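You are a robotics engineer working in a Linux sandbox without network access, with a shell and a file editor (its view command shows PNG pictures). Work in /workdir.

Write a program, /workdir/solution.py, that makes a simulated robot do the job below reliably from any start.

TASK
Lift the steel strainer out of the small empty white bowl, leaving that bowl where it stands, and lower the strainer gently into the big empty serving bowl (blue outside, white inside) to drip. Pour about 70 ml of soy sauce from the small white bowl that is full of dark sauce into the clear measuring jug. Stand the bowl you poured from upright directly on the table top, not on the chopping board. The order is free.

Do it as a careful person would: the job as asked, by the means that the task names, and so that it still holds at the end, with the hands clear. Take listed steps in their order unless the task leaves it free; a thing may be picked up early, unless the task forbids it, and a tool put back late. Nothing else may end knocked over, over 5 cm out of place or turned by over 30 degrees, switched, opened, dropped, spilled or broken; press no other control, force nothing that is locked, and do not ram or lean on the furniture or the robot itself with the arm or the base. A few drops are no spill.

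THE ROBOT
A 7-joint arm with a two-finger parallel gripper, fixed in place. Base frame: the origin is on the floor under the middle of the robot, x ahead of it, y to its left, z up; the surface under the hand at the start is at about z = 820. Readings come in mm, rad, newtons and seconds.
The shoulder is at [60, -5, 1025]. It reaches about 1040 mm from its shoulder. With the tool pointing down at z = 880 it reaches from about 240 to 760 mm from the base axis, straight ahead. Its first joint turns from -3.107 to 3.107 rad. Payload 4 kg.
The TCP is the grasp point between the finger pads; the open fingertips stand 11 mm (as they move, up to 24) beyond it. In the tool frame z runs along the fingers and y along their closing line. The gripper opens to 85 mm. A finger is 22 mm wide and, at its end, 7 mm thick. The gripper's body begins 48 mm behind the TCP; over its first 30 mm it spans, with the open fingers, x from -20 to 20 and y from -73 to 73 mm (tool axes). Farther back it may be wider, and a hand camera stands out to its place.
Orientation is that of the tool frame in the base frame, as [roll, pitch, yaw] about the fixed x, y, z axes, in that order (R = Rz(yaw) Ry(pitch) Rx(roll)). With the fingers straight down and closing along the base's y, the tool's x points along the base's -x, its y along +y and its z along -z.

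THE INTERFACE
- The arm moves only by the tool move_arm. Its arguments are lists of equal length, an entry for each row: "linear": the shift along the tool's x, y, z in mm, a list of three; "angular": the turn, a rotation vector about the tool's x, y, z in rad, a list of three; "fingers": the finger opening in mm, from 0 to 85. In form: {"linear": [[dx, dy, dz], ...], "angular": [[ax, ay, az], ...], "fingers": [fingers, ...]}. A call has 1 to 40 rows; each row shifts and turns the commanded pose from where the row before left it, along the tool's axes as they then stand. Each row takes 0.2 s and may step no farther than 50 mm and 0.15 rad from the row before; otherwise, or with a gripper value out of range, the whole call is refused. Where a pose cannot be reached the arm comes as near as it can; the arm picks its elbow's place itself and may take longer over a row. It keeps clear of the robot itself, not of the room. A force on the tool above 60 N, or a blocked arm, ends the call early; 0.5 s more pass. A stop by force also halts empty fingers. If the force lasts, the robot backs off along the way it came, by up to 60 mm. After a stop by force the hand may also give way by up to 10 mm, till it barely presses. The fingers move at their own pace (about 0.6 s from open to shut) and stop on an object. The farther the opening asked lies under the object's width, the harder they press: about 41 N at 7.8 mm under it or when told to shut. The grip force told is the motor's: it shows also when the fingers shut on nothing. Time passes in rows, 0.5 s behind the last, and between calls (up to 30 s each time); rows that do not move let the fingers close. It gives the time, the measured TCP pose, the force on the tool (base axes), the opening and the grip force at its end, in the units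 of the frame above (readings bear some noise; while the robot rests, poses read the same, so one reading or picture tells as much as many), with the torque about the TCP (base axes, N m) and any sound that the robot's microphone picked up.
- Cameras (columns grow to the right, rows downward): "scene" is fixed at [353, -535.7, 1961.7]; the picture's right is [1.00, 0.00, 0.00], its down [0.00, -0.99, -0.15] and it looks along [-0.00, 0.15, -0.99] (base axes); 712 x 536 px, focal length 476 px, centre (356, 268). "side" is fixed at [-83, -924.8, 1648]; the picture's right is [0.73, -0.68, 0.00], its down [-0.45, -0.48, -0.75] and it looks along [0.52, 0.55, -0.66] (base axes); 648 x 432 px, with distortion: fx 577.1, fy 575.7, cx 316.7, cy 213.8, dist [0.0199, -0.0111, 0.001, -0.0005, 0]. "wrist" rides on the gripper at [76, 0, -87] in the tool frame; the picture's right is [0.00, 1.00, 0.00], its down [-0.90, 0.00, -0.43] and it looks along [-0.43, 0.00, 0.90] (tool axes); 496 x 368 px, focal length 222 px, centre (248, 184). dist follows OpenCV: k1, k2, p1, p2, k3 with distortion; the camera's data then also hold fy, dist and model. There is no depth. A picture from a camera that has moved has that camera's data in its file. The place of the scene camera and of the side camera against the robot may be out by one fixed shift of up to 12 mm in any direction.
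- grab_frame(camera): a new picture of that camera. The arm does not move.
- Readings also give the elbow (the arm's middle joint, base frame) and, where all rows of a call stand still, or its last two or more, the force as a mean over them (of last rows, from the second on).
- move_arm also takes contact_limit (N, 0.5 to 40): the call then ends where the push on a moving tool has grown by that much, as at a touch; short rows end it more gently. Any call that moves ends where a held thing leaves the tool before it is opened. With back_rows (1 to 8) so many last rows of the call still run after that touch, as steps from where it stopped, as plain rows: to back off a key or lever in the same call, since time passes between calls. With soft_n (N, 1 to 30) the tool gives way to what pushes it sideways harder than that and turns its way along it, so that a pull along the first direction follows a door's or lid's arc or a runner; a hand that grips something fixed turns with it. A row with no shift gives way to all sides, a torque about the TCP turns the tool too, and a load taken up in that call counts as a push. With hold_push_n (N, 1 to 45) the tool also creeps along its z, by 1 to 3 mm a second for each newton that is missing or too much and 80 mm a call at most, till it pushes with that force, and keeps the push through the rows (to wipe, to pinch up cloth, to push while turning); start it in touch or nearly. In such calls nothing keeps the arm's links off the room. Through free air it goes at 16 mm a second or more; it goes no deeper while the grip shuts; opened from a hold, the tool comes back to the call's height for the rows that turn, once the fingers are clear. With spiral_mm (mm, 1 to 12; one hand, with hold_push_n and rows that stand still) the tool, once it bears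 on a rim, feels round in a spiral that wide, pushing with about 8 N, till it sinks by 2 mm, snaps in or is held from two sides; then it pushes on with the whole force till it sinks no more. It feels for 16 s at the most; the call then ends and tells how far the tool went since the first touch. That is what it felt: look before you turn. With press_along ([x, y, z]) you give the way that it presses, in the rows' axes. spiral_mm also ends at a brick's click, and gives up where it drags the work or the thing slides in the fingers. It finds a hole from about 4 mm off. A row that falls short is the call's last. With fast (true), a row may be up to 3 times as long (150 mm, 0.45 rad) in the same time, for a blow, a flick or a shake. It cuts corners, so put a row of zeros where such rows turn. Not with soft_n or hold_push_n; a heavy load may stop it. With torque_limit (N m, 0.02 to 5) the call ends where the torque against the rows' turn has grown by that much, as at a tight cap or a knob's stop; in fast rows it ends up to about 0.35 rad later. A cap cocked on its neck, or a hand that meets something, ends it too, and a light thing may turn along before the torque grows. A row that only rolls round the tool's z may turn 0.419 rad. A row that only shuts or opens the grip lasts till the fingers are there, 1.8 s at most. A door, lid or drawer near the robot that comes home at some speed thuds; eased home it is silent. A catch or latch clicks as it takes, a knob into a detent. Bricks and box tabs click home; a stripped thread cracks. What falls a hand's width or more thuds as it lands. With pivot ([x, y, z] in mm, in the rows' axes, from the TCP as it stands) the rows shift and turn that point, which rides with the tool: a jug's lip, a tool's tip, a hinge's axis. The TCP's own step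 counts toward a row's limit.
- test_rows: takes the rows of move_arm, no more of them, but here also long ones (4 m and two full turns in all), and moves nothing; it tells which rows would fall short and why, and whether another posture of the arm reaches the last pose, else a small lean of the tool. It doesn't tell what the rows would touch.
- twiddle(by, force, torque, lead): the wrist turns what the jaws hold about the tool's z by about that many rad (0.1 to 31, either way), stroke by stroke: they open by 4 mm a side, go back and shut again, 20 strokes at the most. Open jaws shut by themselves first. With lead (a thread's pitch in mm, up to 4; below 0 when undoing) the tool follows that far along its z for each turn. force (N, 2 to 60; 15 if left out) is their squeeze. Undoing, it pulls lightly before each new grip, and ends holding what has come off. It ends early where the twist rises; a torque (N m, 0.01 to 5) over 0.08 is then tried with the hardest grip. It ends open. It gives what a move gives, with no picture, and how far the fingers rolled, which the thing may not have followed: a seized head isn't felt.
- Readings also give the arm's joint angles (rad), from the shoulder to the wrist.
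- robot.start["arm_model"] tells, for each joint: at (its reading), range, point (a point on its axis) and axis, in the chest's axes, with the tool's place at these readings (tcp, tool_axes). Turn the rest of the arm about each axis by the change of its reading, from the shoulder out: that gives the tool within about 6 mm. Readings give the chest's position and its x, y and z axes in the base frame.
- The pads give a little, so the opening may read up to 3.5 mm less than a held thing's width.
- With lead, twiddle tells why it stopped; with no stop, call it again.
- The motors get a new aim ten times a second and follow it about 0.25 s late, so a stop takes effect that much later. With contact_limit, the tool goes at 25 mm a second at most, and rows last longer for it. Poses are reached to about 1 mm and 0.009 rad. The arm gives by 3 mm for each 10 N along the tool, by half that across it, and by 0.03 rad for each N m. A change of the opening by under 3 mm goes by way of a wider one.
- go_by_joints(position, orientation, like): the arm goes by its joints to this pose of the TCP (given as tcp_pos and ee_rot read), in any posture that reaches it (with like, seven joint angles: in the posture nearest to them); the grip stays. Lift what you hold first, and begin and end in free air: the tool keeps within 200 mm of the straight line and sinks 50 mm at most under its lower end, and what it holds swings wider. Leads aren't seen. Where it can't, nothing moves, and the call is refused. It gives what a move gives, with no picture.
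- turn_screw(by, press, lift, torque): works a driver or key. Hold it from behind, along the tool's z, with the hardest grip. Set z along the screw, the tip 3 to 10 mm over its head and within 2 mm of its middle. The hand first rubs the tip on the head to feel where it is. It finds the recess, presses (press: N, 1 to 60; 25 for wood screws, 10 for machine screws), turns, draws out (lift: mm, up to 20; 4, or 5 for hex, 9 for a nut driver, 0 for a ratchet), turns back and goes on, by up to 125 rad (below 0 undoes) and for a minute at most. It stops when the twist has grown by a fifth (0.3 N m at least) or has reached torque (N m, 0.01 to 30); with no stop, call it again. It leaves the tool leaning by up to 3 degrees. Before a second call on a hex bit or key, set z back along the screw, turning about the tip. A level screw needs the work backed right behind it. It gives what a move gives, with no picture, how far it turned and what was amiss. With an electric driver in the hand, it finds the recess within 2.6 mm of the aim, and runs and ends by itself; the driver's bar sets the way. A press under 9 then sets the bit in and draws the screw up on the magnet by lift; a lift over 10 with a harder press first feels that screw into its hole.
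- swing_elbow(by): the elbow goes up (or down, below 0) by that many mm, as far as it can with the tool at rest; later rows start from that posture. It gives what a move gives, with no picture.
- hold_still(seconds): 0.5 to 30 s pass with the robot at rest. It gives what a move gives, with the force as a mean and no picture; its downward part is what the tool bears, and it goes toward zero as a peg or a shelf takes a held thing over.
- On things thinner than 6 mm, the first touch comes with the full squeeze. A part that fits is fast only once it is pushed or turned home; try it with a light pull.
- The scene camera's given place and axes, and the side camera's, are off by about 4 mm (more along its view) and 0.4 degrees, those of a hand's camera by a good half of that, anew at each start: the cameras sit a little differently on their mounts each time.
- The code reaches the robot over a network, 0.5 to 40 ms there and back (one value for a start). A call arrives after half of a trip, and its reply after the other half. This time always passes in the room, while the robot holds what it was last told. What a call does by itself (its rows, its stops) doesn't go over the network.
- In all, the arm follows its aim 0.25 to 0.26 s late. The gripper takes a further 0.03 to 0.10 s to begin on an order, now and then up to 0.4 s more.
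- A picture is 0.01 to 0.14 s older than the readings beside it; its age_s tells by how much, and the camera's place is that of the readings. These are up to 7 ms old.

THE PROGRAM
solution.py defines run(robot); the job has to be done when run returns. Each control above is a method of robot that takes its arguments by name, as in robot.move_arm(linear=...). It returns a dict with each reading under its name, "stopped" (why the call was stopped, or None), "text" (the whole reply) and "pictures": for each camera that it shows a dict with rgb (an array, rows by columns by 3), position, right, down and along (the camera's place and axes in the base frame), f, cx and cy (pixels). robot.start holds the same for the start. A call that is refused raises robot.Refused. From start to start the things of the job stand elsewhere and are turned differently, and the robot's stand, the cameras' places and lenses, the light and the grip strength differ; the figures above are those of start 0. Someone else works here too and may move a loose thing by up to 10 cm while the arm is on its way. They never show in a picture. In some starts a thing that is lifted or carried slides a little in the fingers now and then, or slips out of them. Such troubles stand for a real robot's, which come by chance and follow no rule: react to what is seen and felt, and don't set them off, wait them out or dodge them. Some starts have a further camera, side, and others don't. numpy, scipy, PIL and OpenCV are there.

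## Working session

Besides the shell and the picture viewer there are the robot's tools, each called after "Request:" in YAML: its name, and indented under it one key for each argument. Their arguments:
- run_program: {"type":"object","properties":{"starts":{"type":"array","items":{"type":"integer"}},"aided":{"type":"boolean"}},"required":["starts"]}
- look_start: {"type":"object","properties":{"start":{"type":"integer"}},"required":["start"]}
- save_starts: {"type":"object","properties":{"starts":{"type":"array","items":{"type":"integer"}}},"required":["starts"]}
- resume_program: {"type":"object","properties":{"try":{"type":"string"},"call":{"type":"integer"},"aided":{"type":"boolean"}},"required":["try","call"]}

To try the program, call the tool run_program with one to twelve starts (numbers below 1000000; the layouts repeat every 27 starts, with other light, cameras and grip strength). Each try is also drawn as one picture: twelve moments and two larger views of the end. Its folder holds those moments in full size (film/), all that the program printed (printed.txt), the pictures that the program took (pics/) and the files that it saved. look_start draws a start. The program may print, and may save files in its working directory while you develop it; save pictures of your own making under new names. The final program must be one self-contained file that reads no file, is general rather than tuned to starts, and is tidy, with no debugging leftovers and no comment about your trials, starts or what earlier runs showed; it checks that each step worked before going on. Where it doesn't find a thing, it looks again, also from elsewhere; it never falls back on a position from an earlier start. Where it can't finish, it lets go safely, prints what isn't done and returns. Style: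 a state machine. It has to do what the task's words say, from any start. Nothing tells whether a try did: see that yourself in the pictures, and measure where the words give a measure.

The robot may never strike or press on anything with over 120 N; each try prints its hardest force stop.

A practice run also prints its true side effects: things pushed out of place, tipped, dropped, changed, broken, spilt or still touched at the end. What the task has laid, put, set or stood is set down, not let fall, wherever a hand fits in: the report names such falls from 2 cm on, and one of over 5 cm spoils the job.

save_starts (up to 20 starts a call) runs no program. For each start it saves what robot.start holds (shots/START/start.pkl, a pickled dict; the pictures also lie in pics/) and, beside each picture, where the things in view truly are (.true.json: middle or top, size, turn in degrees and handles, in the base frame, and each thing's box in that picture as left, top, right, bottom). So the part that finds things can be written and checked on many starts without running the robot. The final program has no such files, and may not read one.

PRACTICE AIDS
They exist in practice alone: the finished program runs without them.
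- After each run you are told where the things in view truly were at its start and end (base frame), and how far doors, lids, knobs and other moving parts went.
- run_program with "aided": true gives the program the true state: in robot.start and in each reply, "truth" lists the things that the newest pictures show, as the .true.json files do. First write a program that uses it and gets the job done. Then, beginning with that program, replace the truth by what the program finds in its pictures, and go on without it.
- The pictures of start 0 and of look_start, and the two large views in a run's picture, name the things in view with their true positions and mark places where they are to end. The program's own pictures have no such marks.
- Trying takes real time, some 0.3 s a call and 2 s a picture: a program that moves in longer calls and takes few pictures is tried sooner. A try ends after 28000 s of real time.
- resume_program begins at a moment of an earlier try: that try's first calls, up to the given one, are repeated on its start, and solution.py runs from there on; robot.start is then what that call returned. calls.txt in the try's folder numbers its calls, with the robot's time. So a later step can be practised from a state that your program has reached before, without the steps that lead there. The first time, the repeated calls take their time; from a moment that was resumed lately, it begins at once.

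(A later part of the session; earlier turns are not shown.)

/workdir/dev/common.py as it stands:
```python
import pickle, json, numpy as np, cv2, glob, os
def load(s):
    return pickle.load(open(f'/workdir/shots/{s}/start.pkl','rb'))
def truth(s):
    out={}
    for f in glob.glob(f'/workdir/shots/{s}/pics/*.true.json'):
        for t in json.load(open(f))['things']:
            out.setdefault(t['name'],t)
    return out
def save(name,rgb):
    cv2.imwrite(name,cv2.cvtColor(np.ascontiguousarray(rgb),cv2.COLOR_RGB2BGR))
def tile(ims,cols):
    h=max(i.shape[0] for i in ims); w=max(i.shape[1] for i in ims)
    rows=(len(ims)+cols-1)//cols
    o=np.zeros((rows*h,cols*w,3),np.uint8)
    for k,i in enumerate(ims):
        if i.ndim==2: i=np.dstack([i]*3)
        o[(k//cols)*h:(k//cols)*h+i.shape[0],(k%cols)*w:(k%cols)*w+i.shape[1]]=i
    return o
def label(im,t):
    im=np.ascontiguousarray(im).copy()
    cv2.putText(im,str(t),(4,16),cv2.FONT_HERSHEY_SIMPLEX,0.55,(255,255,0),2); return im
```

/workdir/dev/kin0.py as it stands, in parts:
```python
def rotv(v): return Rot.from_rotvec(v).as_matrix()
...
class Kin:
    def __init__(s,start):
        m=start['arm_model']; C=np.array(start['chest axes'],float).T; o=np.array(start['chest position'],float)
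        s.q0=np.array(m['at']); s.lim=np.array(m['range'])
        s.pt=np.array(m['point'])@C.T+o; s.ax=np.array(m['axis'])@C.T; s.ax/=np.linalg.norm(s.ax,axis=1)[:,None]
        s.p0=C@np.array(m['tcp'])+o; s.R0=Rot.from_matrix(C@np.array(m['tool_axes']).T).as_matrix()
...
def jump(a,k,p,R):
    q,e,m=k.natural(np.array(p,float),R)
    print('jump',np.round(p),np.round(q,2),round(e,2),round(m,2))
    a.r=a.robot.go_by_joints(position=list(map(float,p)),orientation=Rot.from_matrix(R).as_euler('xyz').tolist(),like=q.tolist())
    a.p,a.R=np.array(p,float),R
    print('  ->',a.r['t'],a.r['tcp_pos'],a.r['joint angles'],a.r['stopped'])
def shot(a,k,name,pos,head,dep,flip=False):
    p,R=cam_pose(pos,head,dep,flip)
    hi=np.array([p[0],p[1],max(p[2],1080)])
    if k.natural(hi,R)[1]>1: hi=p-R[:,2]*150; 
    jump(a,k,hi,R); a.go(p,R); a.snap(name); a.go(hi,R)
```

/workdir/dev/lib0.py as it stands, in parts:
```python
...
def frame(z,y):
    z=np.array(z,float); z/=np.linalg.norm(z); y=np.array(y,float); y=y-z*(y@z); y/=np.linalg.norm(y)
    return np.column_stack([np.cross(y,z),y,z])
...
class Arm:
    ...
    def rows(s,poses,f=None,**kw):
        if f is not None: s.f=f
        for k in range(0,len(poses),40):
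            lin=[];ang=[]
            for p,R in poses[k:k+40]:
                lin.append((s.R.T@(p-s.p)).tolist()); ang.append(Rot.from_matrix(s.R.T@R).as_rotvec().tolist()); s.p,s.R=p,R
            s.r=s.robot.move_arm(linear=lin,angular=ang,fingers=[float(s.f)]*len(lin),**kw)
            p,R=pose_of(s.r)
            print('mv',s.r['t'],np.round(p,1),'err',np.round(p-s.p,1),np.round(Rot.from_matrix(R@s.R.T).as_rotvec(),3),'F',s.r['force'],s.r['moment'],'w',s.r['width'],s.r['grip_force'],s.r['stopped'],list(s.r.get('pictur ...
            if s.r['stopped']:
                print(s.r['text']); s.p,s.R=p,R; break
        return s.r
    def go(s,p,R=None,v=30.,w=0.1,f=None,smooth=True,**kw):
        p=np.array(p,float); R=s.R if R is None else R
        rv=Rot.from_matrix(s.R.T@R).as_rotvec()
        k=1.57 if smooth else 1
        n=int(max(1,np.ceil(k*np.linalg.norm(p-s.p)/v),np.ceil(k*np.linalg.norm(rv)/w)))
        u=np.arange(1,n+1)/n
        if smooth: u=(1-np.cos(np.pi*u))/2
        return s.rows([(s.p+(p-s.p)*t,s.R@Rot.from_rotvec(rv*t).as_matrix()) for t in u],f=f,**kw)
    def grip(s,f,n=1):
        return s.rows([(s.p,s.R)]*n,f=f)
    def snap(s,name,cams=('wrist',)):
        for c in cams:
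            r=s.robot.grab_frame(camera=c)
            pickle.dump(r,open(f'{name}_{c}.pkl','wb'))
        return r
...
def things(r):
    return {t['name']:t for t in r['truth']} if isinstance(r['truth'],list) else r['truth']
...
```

View /workdir/dev/t.png

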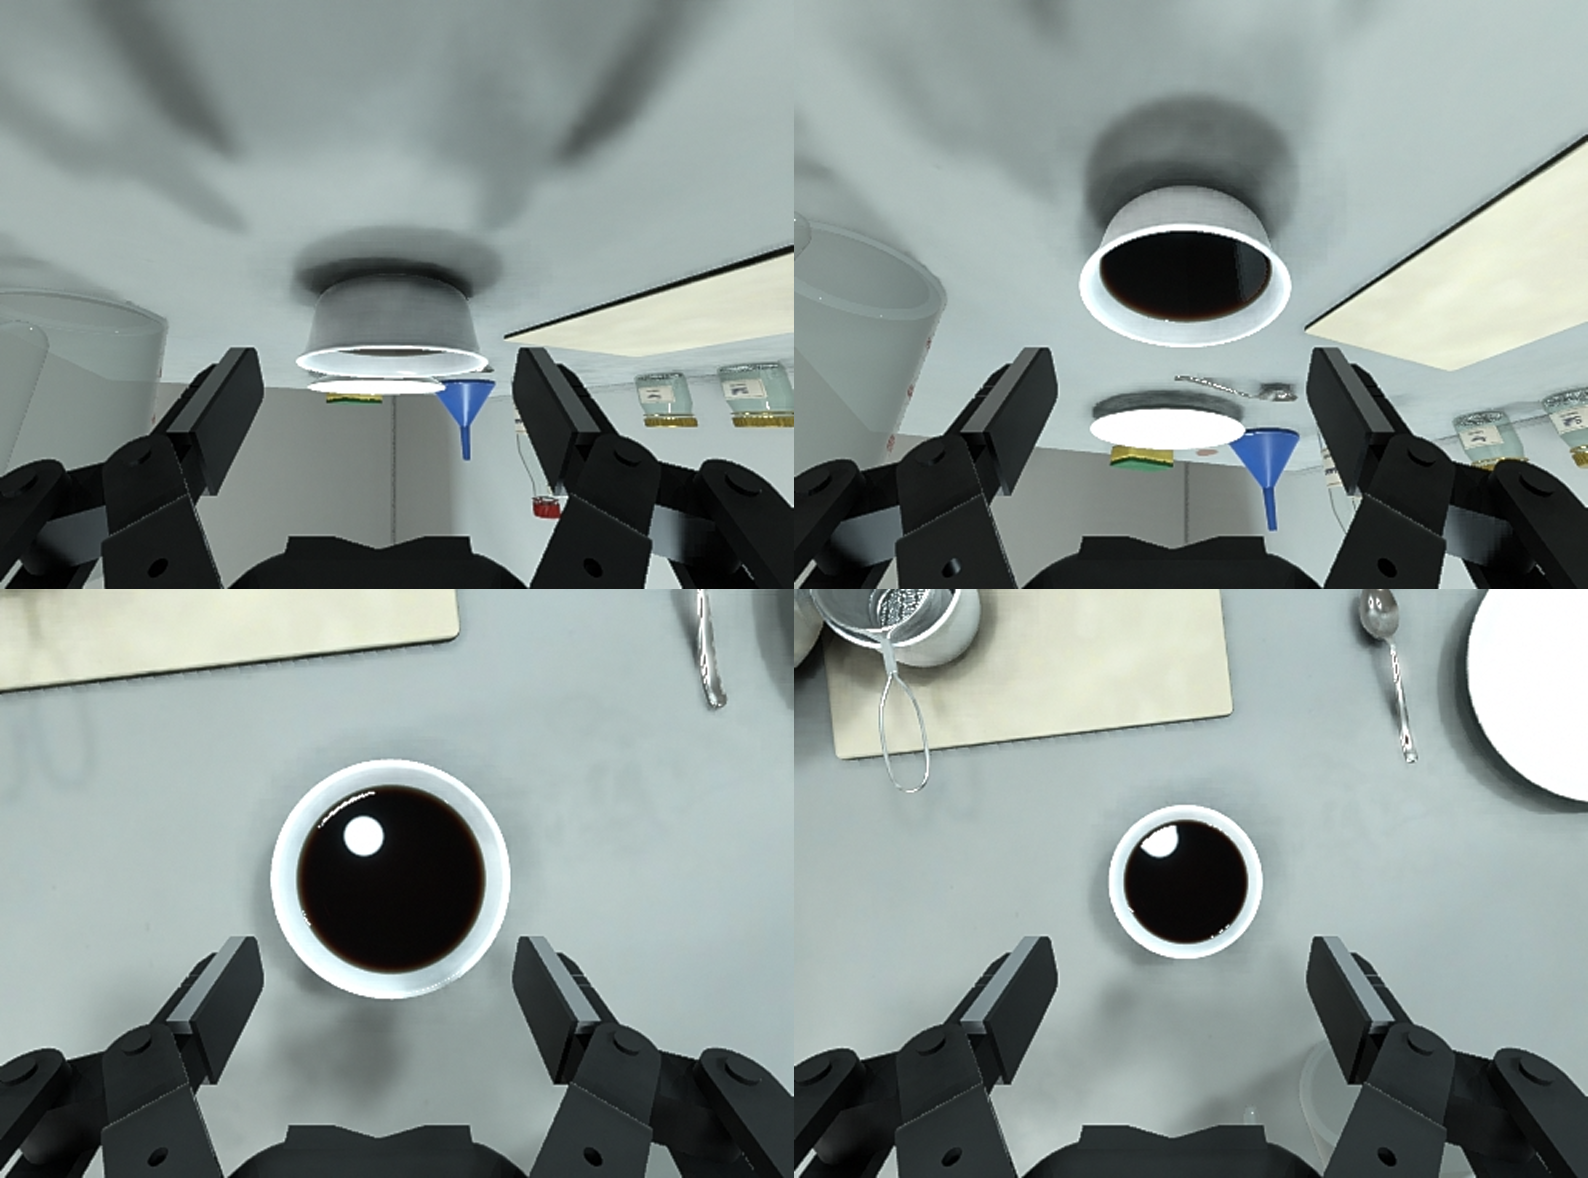

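View /workdir/dev/t2.png

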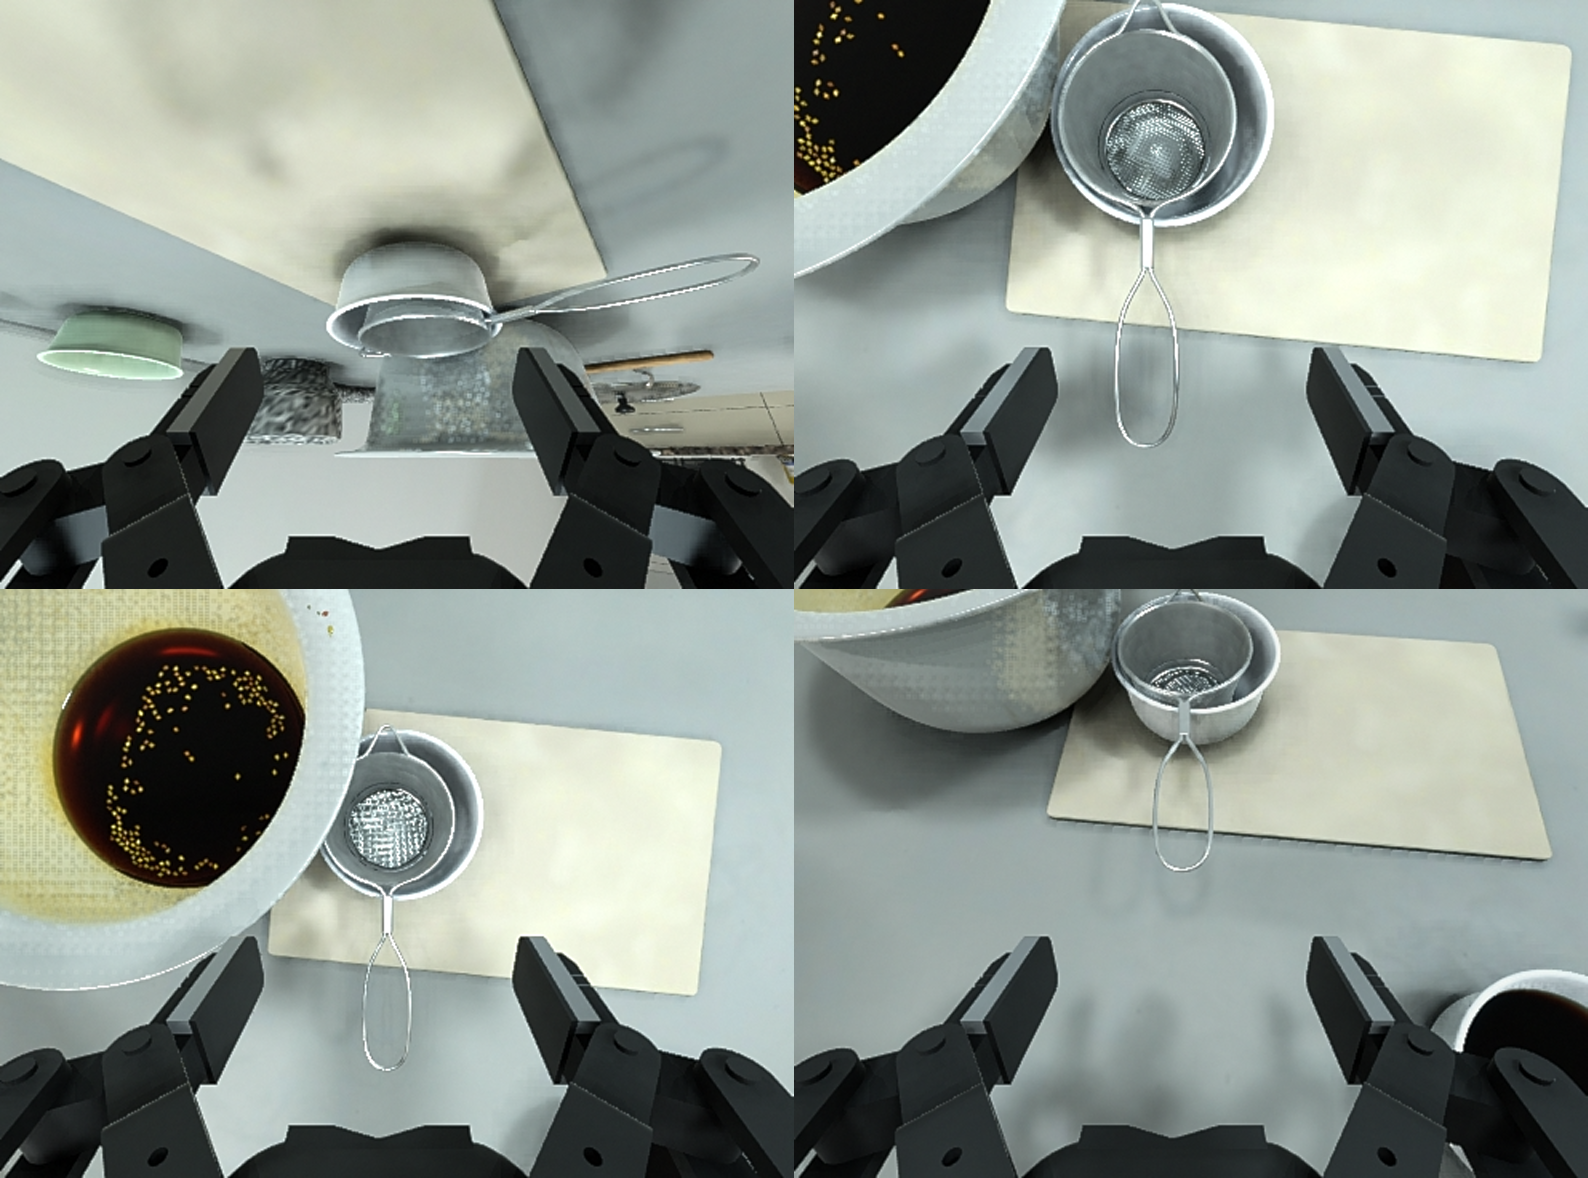

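View /workdir/dev/t3.png

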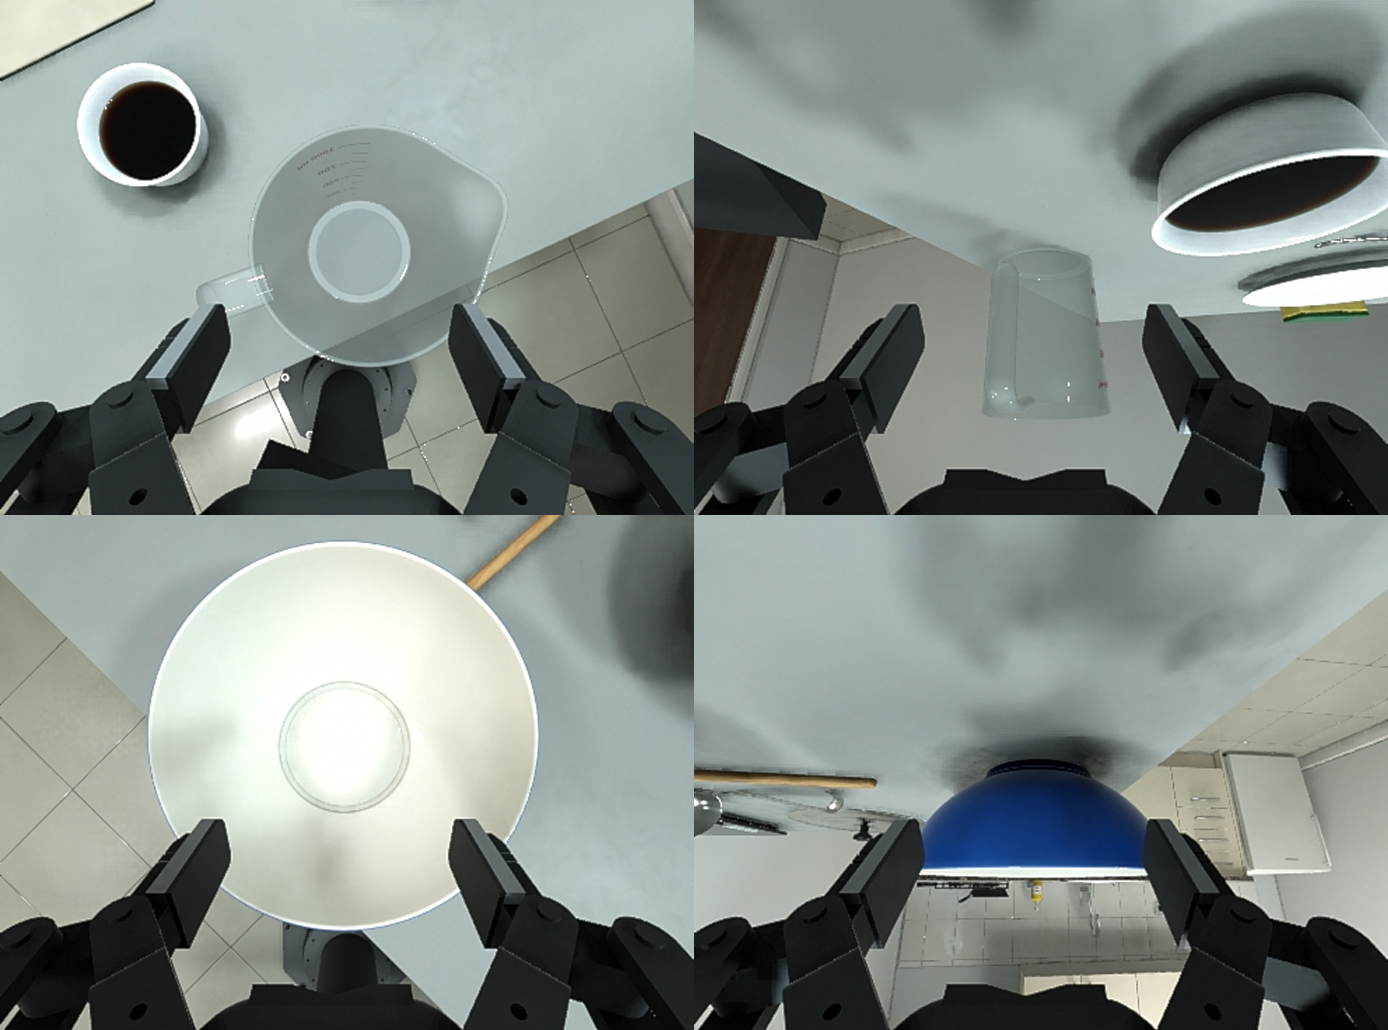

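```bash
cd /workdir/dev; cat >> common.py <<'E'
def pic(run,n,c='wrist'): return pickle.load(open(f'/workdir/runs/{run}/{n}_{c}.pkl','rb'))['pictures'][c]
def proj(c,P):
    d=np.asarray(P,float)-c['position']; z=d@c['along']
    x=d@c['right']/z; y=d@c['down']/z
    if 'dist' in c:
        k1,k2,p1,p2,k3=c['dist']; r2=x*x+y*y; g=1+r2*(k1+r2*(k2+r2*k3))
        x,y=x*g+2*p1*x*y+p2*(r2+2*x*x),y*g+p1*(r2+2*y*y)+2*p2*x*y
    return np.stack([c['cx']+c['f']*x,c['cy']+c.get('fy',c['f'])*y],-1)
def plane(c,o,u,v,ur,vr,res):
    U,V=np.meshgrid(np.arange(*ur,res),np.arange(*vr,res)[::-1])
    P=np.array(o,float)+U[...,None]*np.array(u,float)+V[...,None]*np.array(v,float)
    m=(proj(c,P)-0.5).astype(np.float32)
    return cv2.remap(c['rgb'],m[...,0],m[...,1],cv2.INTER_CUBIC)
def grid(im,ur,vr,res,step=10):
    im=im.copy(); o=im.copy()
    for u in np.arange(np.ceil(ur[0]/step)*step,ur[1],step):
        x=int(round((u-ur[0])/res)); cv2.line(o,(x,0),(x,im.shape[0]),(255,0,0),1); cv2.putText(im,str(int(u)),(x+1,10),0,0.35,(255,0,255),1); cv2.putText(o,str(int(u)),(x+1,10),0,0.35,(255,0,255),1)
    for v in np.arange(np.ceil(vr[0]/step)*step,vr[1],step):
        y=im.shape[0]-1-int(round((v-vr[0])/res)); cv2.line(o,(0,y),(im.shape[1],y),(255,0,0),1); cv2.putText(im,str(int(v)),(1,y-1),0,0.35,(255,0,255),1); cv2.putText(o,str(int(v)),(1,y-1),0,0.35,(255,0,255),1)
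    return cv2.addWeighted(im,0.7,o,0.3,0)
E
python3 -c "
from common import *
R='004_start24'
ims=[]
c=pic(R,'b1'); o=np.array([347,-452,820.]); d=o-c['position']; d[2]=0; d/=np.linalg.norm(d); u=np.array([d[1],-d[0],0])
a=((-70,70),(-20,70),0.18)
ims.append(grid(plane(c,o,u,[0,0,1],*a),*a))
a=((-65,65),(-65,65),0.2)
ims.append(grid(plane(pic(R,'b3'),o+[0,0,42],[1,0,0],[0,1,0],*a),*a))
u=np.array([np.cos(np.radians(142)),np.sin(np.radians(142)),0]); v=np.array([-u[1],u[0],0])
a=((-110,115),(-65,65),0.27)
ims.append(grid(plane(pic(R,'s2'),[595,-447,872],u,v,*a),*a))
ims.append(grid(plane(pic(R,'s3'),[595,-447,872],u,v,*a),*a))
save('t.png',tile(ims,2))
"
```

```text
(no output)
```

View /workdir/dev/t.png

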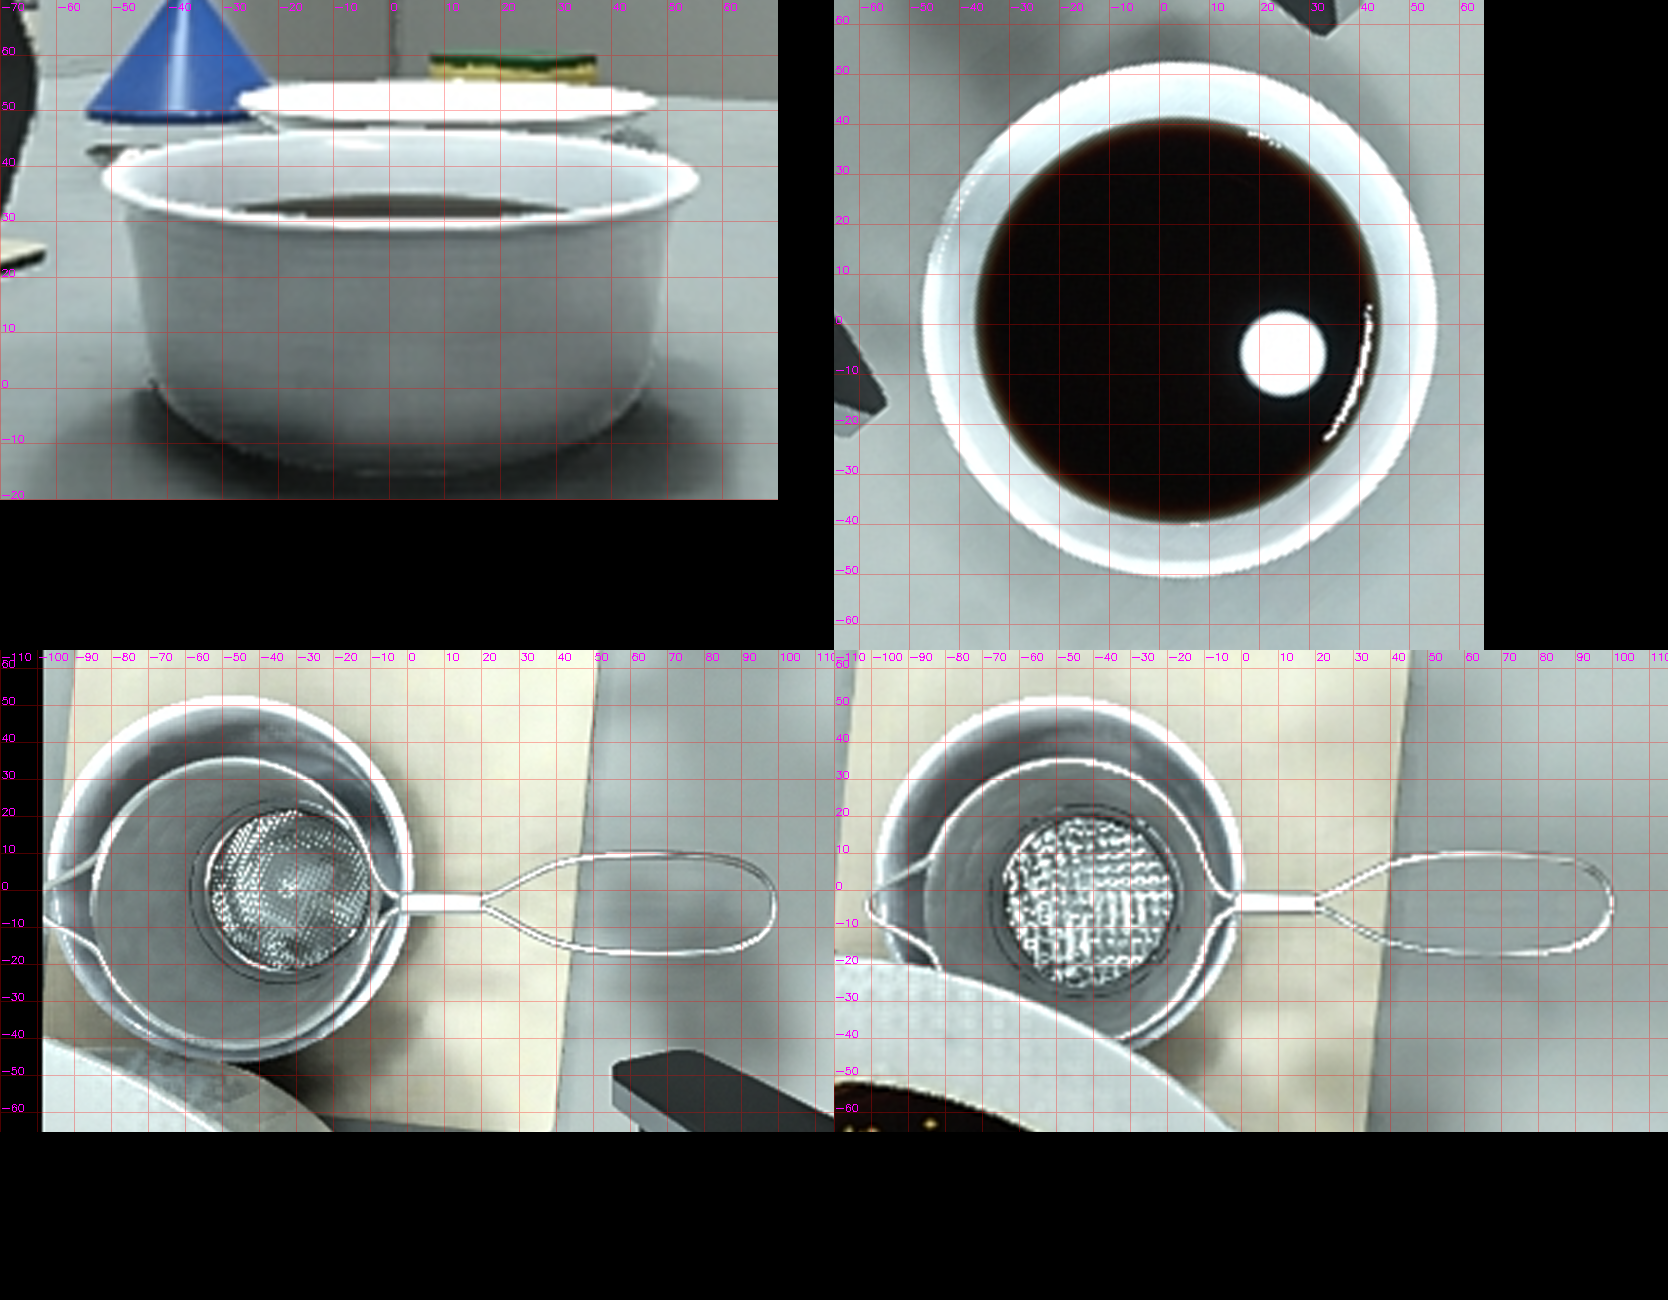

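```bash
cd /workdir; cat >> dev/kin0.py <<'E'
Z=np.array([0,0,1.])
def unit(a): return np.array([np.cos(a),np.sin(a),0.])
def rim_grasp(c,zrim,az,alpha,d,rt=44.,side=1):
    r=unit(az); z=-np.sin(alpha)*r-np.cos(alpha)*Z; n=np.cos(alpha)*r-np.sin(alpha)*Z
    R=frame(z,n*side); T=np.array([c[0],c[1],zrim-d])+rt*r
    return T-24*z,R
def near(r,name,p):
    L=[t for t in r['truth'] if t['name']==name]
    return min(L,key=lambda t:np.linalg.norm(np.array(t['centre'])-p)) if L else None
def weigh(a,s=10):
    r=a.robot.hold_still(seconds=s); return r['mean force'][2]
E
cat dev/base0.py dev/kin0.py > dev/lib0.py
cat dev/lib0.py - > solution.py <<'E'
def run(robot):
    a=Arm(robot); k=Kin(robot.start); T=things(robot.start)
    c=np.array(T['small bowl']['centre'],float); zr=T['small bowl']['foot_top_z'][1]; j=np.array(T['measuring jug']['centre'],float)
    az=np.arctan2(c[1],c[0]-60)+np.pi
    al=np.radians(20)
    p,R=rim_grasp(c,zr,az,al,14)
    jump(a,k,p+[0,0,200],R); a.grip(30)
    print('w0',weigh(a,30))
    a.go(p-R[:,2]*40); a.snap('g0'); a.go(p,v=6); a.snap('g1')
    for f in [20,14,10,6,0]:
        a.grip(f); print(near(a.r,'small bowl',c))
    r=a.snap('g2'); print(near(r,'small bowl',c))
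    for dz in [2,5,10,20]:
        a.go(p+[0,0,dz],v=2); r=a.snap(f'l{dz}'); print(near(r,'small bowl',c))
    print('w1',weigh(a,30)); r=a.snap('l20b',('side','wrist')); print(near(r,'small bowl',c))
E

```

```text
(no output)
```

Request:
run_program:
  starts: [24]
  aided: true

```text
start 24: the program ran to its end; ended at 83 s after 24 calls; force stops 0; side effects: bowl full is still touched; picture: runs/005_start24/film.png
truly, at the start (base frame, mm): steel strainer middle [595.0, -447.0, 851.0], turned 142.0 degrees; serving bowl middle [612.0, 0.0, 870.0], turned -49.0 degrees; small bowl middle [347.0, -452.0, 841.0], turned 18.0 degrees; measuring jug middle [149.0, -407.0, 892.0], turned 40.0 degrees; work table top [587.0, -445.0, 820.0], turned -135.0 degrees
truly, at the end (base frame, mm): steel strainer middle [595.0, -447.0, 851.0], turned 142.0 degrees; serving bowl middle [612.0, 0.0, 870.0], turned -49.0 degrees; small bowl middle [347.0, -452.0, 864.0], turned 17.0 degrees; measuring jug middle [149.0, -407.0, 892.0], turned 40.0 degrees; work table top [587.0, -445.0, 820.0], turned -135.0 degrees; right table drawer middle [216.0, -520.0, 721.0], slid to 0.0 (shut 0.0, open 320.0); teaspoon middle [329.0, -675.0, 827.0], turned -35.0 degrees; chopping board middle [575.0, -525.0, 822.0], turned 47.0 degrees; small bowl middle [630.0, -482.0, 845.0], turned 47.0 degrees; side plate middle [216.0, -767.0, 830.0], turned -135.0 degrees; aluminium pot middle [747.0, -397.0, 876.0], turned 47.0 degrees
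truly, parts that move: right table drawer slides from 0 (shut) to 320 (open) mm: 0 at the start, 0 to 0 on the way, 0 at the end
02] F [-0.3, 0.5, -0.1] [-0.03, 0.01, 0.01] w 9.7 0.0 None [] [-0.983, 0.44, 0.035, 2.021, -0.054, 0.332, -1.517]
{'name': 'small bowl', 'centre': [347.0, -452.0, 841.0], 'size': [102.0, 102.0, 42.0], 'yaw': 18.0, 'tilt': 0, 'foot_top_z': [820.0, 862.0]}
mv 45.5 [ 319.3 -408.3  870.4] err [ 0.3 -0.4 -0.2] [ 0.001 -0.002 -0.   ] F [1.2, -0.4, 0.2] [-0.01, -0.01, 0.02] w 6.1 2.1 None [] [-0.983, 0.44, 0.035, 2.019, -0.054, 0.333, -1.517]
{'name': 'small bowl', 'centre': [347.0, -452.0, 841.0], 'size': [102.0, 102.0, 42.0], 'yaw': 18.0, 'tilt': 0, 'foot_top_z': [820.0, 862.0]}
mv 46.4 [ 319.4 -408.3  869.8] err [ 0.4 -0.4 -0.8] [ 0.004  0.    -0.   ] F [-0.3, 0.5, 0.5] [0.07, 0.05, 0.04] w 5.5 39.9 None [] [-0.983, 0.442, 0.035, 2.016, -0.054, 0.339, -1.517]
{'name': 'small bowl', 'centre': [347.0, -453.0, 843.0], 'size': [102.0, 102.0, 42.0], 'yaw': 17.0, 'tilt': 3, 'foot_top_z': [818.0, 868.0]}
{'name': 'small bowl', 'centre': [347.0, -453.0, 843.0], 'size': [102.0, 102.0, 42.0], 'yaw': 17.0, 'tilt': 3, 'foot_top_z': [818.0, 868.0]}
mv 47.4 [ 319.5 -408.1  871.6] err [ 0.5 -0.2 -1. ] [ 0.004  0.    -0.   ] F [-0.4, 0.0, -1.2] [0.13, 0.05, 0.03] w 5.5 39.4 None [] [-0.983, 0.438, 0.035, 2.016, -0.054, 0.342, -1.517]
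{'name': 'small bowl', 'centre': [347.0, -453.0, 845.0], 'size': [102.0, 102.0, 42.0], 'yaw': 17.0, 'tilt': 3, 'foot_top_z': [820.0, 870.0]}
mv 48.6 [ 319.2 -407.5  874.7] err [ 0.2  0.4 -0.9] [ 0.004  0.    -0.   ] F [-0.4, -0.7, -2.4] [0.09, 0.05, 0.0] w 5.5 40.1 None [] [-0.981, 0.431, 0.037, 2.012, -0.054, 0.353, -1.517]
{'name': 'small bowl', 'centre': [347.0, -452.0, 848.0], 'size': [102.0, 102.0, 42.0], 'yaw': 17.0, 'tilt': 3, 'foot_top_z': [823.0, 873.0]}
mv 49.9 [ 319.5 -408.   880.3] err [ 0.5 -0.1 -0.3] [ 0.004  0.    -0.   ] F [-0.9, -1.0, -2.5] [0.08, 0.06, 0.0] w 5.5 40.3 None [] [-0.979, 0.421, 0.04, 2.005, -0.054, 0.37, -1.517]
{'name': 'small bowl', 'centre': [347.0, -453.0, 854.0], 'size': [102.0, 102.0, 42.0], 'yaw': 17.0, 'tilt': 3, 'foot_top_z': [829.0, 879.0]}
mv 52.1 [ 319.1 -407.9  891.1] err [0.1 0.  0.5] [ 0.004  0.    -0.   ] F [-0.5, -0.4, -2.4] [0.1, 0.05, -0.01] w 5.5 40.4 None [] [-0.976, 0.4, 0.045, 1.993, -0.054, 0.405, -1.518]
{'name': 'small bowl', 'centre': [347.0, -453.0, 864.0], 'size': [102.0, 102.0, 42.0], 'yaw': 17.0, 'tilt': 3, 'foot_top_z': [839.0, 889.0]}
w1 -2.16
{'name': 'small bowl', 'centre': [347.0, -452.0, 864.0], 'size': [102.0, 102.0, 42.0], 'yaw': 17.0, 'tilt': 4, 'foot_top_z': [839.0, 890.0]}
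```

```bash
cd /workdir/dev; head -12 ../runs/005_start24/printed.txt | cut -c1-220; python3 -c "
from common import *
R='005_start24'
ims=[cv2.resize(pic(R,n)['rgb'],None,fx=1.4,fy=1.4,interpolation=cv2.INTER_CUBIC) for n in ['g1','g2','l20b']]
ims.append(pic(R,'l20b','side')['rgb'])
save('t.png',tile(ims,2))
"
```

```text
jump [ 319. -408. 1071.] [-1.01  0.17 -0.    1.65 -0.    0.97 -1.57] 0.0 0.88
  -> 4.1 [319.1, -408.3, 1070.5] [-0.995, 0.173, 0.017, 1.648, -0.007, 0.97, -1.562] None
mv 5.2 [ 319.3 -408.3 1070.6] err [ 0.3 -0.4  0. ] [-0.    -0.003 -0.002] F [0.5, 0.2, 0.0] [0.02, 0.03, 0.03] w 30.0 0.0 None [] [-0.995, 0.173, 0.016, 1.648, -0.007, 0.97, -1.564]
w0 0.0
mv 38.2 [ 310.8 -396.4  908.2] err [-0.9 -0.   0.1] [-0.    -0.003 -0.002] F [-0.6, -0.3, -0.1] [0.04, 0.0, 0.05] w 30.0 0.2 None [] [-0.983, 0.34, 0.037, 2.016, -0.038, 0.435, -1.531]
mv 41.0 [ 319.2 -408.2  870.3] err [ 0.2 -0.3 -0.3] [ 0.001 -0.002 -0.002] F [0.0, -0.6, 0.2] [-0.01, 0.03, 0.01] w 30.0 0.0 None [] [-0.983, 0.44, 0.035, 2.021, -0.054, 0.332, -1.517]
mv 42.0 [ 319.2 -408.2  870.3] err [ 0.2 -0.3 -0.3] [ 0.001 -0.002 -0.002] F [-0.4, -0.8, -0.3] [0.03, -0.01, 0.0] w 19.8 0.1 None [] [-0.983, 0.44, 0.035, 2.021, -0.054, 0.332, -1.517]
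{'name': 'small bowl', 'centre': [347.0, -452.0, 841.0], 'size': [102.0, 102.0, 42.0], 'yaw': 18.0, 'tilt': 0, 'foot_top_z': [820.0, 862.0]}
mv 43.0 [ 319.2 -408.2  870.3] err [ 0.2 -0.3 -0.3] [ 0.001 -0.002 -0.002] F [0.5, 1.3, -0.1] [0.0, 0.02, 0.03] w 13.9 0.0 None [] [-0.983, 0.44, 0.035, 2.021, -0.054, 0.332, -1.517]
{'name': 'small bowl', 'centre': [347.0, -452.0, 841.0], 'size': [102.0, 102.0, 42.0], 'yaw': 18.0, 'tilt': 0, 'foot_top_z': [820.0, 862.0]}
mv 44.2 [ 319.2 -408.3  870.3] err [ 0.2 -0.4 -0.3] [ 0.001 -0.002 -0.002] F [-0.3, 0.5, -0.1] [-0.03, 0.01, 0.01] w 9.7 0.0 None [] [-0.983, 0.44, 0.035, 2.021, -0.054, 0.332, -1.517]
{'name': 'small bowl', 'centre': [347.0, -452.0, 841.0], 'size': [102.0, 102.0, 42.0], 'yaw': 18.0, 'tilt': 0, 'foot_top_z': [820.0, 862.0]}
```

View /workdir/dev/t.png

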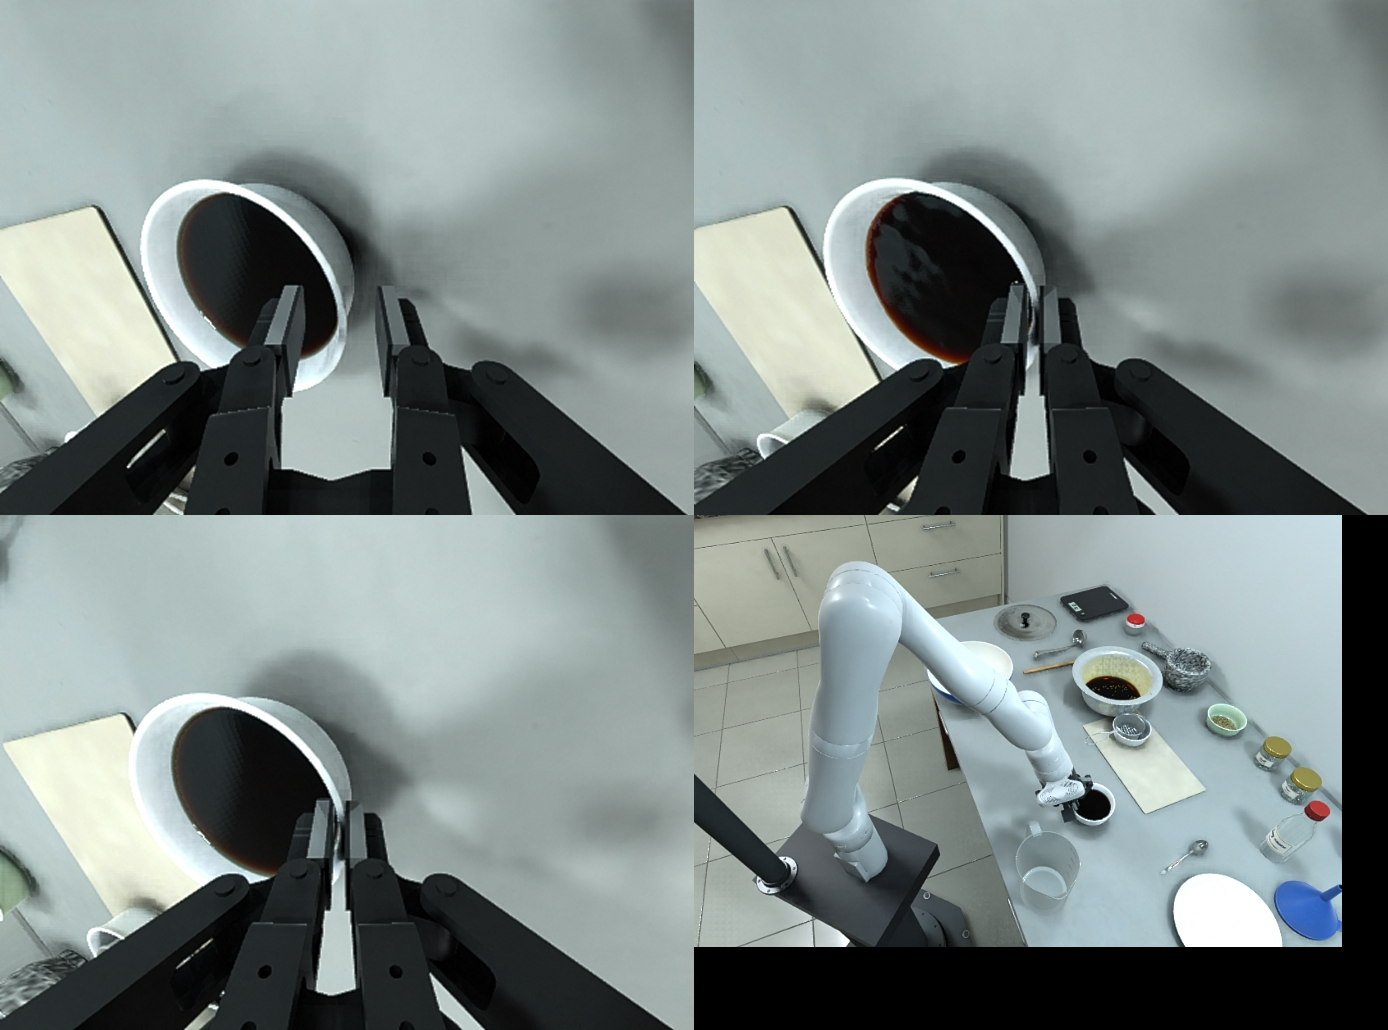

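```bash
cd /workdir; cat >> dev/kin0.py <<'E'
def turn_about(a,piv,rv,shift=(0,0,0),n=10):
    p0,R0=a.p.copy(),a.R.copy(); u=(1-np.cos(np.pi*np.arange(1,n+1)/n))/2
    return a.rows([(piv+np.array(shift)*t+rotv(rv*t)@(p0-piv),rotv(rv*t)@R0) for t in u])
E
cat dev/base0.py dev/kin0.py > dev/lib0.py
cat dev/lib0.py - > solution.py <<'E'
def run(robot):
    a=Arm(robot); k=Kin(robot.start); T=things(robot.start)
    c=np.array(T['small bowl']['centre'],float); zr=T['small bowl']['foot_top_z'][1]; j=np.array(T['measuring jug']['centre'],float)
    az=np.arctan2(c[1],c[0]-60)+np.pi
    al=np.radians(16)
    p,R=rim_grasp(c,zr,az,al,14,rt=44.5)
    jump(a,k,p+[0,0,200],R); a.grip(30)
    a.go(p-R[:,2]*40); a.snap('g0'); a.go(p,v=6); a.snap('g1')
    for f in [10,6,0]:
        a.grip(f)
    r=a.snap('g2'); print(near(r,'small bowl',c))
    a.go(p+[0,0,10],v=2)
    a.go(p+[0,0,1015-zr],v=12)
    print('w1',weigh(a,30)); r=a.snap('up'); print(near(r,'small bowl',c))
    cc=np.array([c[0],c[1],1015.])
    az2=np.arctan2(j[1],j[0]-60)+np.pi
    lip=np.array([j[0],j[1],1015.])+unit(az2)*5
    c2=lip+unit(az2)*51
    turn_about(a,cc,Z*(az2-az),c2-cc,n=30)
    r=a.snap('over',('side','wrist')); print(near(r,'small bowl',c2))
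    axis=np.cross(Z,-unit(az2))
    th=0
    for t in [10,13,15,17,19,21,23,25,27]:
        turn_about(a,lip,axis*np.radians(t-th),[0,0,-0.6*(t-th)],n=max(4,t-th)); lip=lip+[0,0,-0.6*(t-th)]; th=t
        r=a.snap(f'p{t}a',('wrist',))
        w=[weigh(a,5),weigh(a,20)]
        r=a.snap(f'p{t}',('side','wrist')); print('TILT',t,w,near(r,'small bowl',c2))
    turn_about(a,lip,-axis*np.radians(th),[0,0,0.6*th],n=15)
    print('w2',weigh(a,30),weigh(a,30)); r=a.snap('back',('side','wrist')); print(near(r,'small bowl',c2))
    turn_about(a,c2,Z*(az-az2),cc-c2,n=30)
    a.go(p+[0,0,10],v=15); a.go(p,v=2); a.grip(10); a.grip(30); a.go(p-R[:,2]*60); a.grip(85)
    shot(a,k,'b3',(c[0],c[1],1015),-50,90,True)
    shot(a,k,'b2',(393,-310,960),252,35,False)
    shot(a,k,'j1',(j[0],j[1],1120),-70,90,True)
    shot(a,k,'j2',(j[0]+190,j[1]+190,960),225,30,False)
E

```

```text
(no output)
```

Request:
run_program:
  starts: [24]
  aided: true

```text
start 24: the program ran to its end; ended at 420 s after 99 calls; force stops 0; side effects: spilled 85 ml or g; jug was pushed out of place; something was spilt; picture: runs/006_start24/film.png
truly, at the start (base frame, mm): steel strainer middle [595.0, -447.0, 851.0], turned 142.0 degrees; serving bowl middle [612.0, 0.0, 870.0], turned -49.0 degrees; small bowl middle [347.0, -452.0, 841.0], turned 18.0 degrees; measuring jug middle [149.0, -407.0, 892.0], turned 40.0 degrees; work table top [587.0, -445.0, 820.0], turned -135.0 degrees
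truly, at the end (base frame, mm): steel strainer middle [595.0, -447.0, 851.0], turned 142.0 degrees; serving bowl middle [612.0, 0.0, 870.0], turned -49.0 degrees; small bowl middle [332.0, -430.0, 841.0], turned 19.0 degrees; measuring jug middle [104.0, -394.0, 892.0], turned 89.0 degrees; work table top [587.0, -445.0, 820.0], turned -135.0 degrees; right table drawer middle [216.0, -520.0, 721.0], slid to 0.0 (shut 0.0, open 320.0)
truly, parts that move: right table drawer slides from 0 (shut) to 320 (open) mm: 0 at the start, 0 to 0 on the way, 0 at the end
-394.5  928.4] err [-0.2  0.4 -0.3] [-0.002 -0.001 -0.003] F [0.0, -0.3, 0.2] [0.04, 0.03, -0.01] w 30.1 0.0 None [] [-0.997, 0.33, 0.016, 1.916, -0.012, 0.614, -1.553]
mv 383.7 [ 310.4 -394.2  928.2] err [-0.3  0.7 -0.5] [-0.002 -0.001 -0.003] F [-0.2, 0.2, 0.8] [0.02, -0.02, 0.01] w 85.5 0.1 None [] [-0.997, 0.33, 0.016, 1.916, -0.012, 0.616, -1.553]
jump [ 327. -428. 1080.] [-1.07  0.17 -0.    1.66 -0.11  0.88  0.24] 0.0 0.87
  -> 389.7 [326.9, -427.9, 1079.8] [-1.096, 0.166, -0.035, 1.663, -0.099, 0.876, 0.237] None
mv 392.2 [ 326.6 -427.6  903.4] err [-0.3  0.5 -0.4] [-0.001 -0.    -0.001] F [-0.6, 0.5, 0.6] [0.0, 0.0, 0.0] w 85.5 0.0 None [] [-1.121, 0.393, -0.07, 2.007, -0.18, 0.311, 0.349]
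mv 394.8 [ 327.6 -427.6 1080.2] err [0.7 0.5 0.2] [-0.001 -0.    -0.001] F [0.8, 0.3, -0.6] [-0.07, 0.01, 0.03] w 85.5 0.0 None [] [-1.059, 0.164, 0.005, 1.665, -0.108, 0.876, 0.244]
jump [ 359. -414. 1080.] [-0.66  0.32 -0.    1.49  0.52  1.19  1.76] 0.0 0.85
  -> 399.9 [359.5, -413.7, 1079.7] [-0.672, 0.323, -0.01, 1.487, 0.524, 1.194, 1.758] None
mv 402.2 [ 359.4 -413.1  922.2] err [0.1 0.6 0.4] [ 0.003 -0.001  0.001] F [-0.5, 0.0, 0.2] [0.0, 0.02, 0.01] w 85.5 0.0 None [] [-0.627, 0.492, 0.051, 1.785, 0.665, 0.792, 1.468]
mv 404.6 [ 359.1 -414.4 1080. ] err [-0.2 -0.7  0. ] [ 0.002 -0.002  0.001] F [-0.4, 0.1, 0.5] [-0.03, -0.02, 0.03] w 85.5 0.0 None [] [-0.67, 0.321, -0.007, 1.487, 0.52, 1.192, 1.759]
jump [ 138. -378. 1080.] [-1.45 -0.12 -0.    1.95 -0.13  0.87  0.29] 0.0 0.58
  -> 409.6 [138.4, -377.8, 1080.5] [-1.351, -0.117, 0.08, 1.953, -0.103, 0.874, 0.262] None
mv 410.9 [ 138.6 -378.5 1008.6] err [ 0.3 -0.9 -0.2] [0.001 0.004 0.002] F [1.3, 0.6, -0.3] [0.0, -0.02, 0.0] w 85.5 0.1 None [] [-1.335, -0.042, 0.106, 2.135, -0.15, 0.621, 0.325]
mv 412.3 [ 139.1 -378.7 1080. ] err [ 0.8 -1.1  0. ] [0.001 0.004 0.002] F [0.3, -1.0, 0.8] [0.01, -0.01, -0.02] w 85.5 0.3 None [] [-1.321, -0.115, 0.106, 1.955, -0.098, 0.871, 0.257]
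jump [ 260. -296. 1080.] [-0.49  0.17  0.    1.74  0.58  1.45  1.14] 0.0 0.59
  -> 415.6 [259.6, -296.4, 1079.9] [-0.518, 0.173, -0.031, 1.738, 0.583, 1.457, 1.136] None
mv 417.7 [ 259.7 -295.9  930.9] err [-0.1  0.3 -0.6] [ 0.001 -0.001 -0.001] F [-0.4, 0.4, -0.1] [0.0, 0.01, -0.03] w 85.5 0.0 None [] [-0.497, 0.372, -0.007, 2.023, 0.675, 1.056, 0.841]
mv 419.9 [ 259.7 -296.4 1080. ] err [-0.1 -0.2  0. ] [ 0.001 -0.003  0.001] F [-0.2, 0.3, 0.4] [0.01, -0.01, 0.0] w 85.5 0.0 None [] [-0.506, 0.166, -0.016, 1.742, 0.579, 1.45, 1.141]
```

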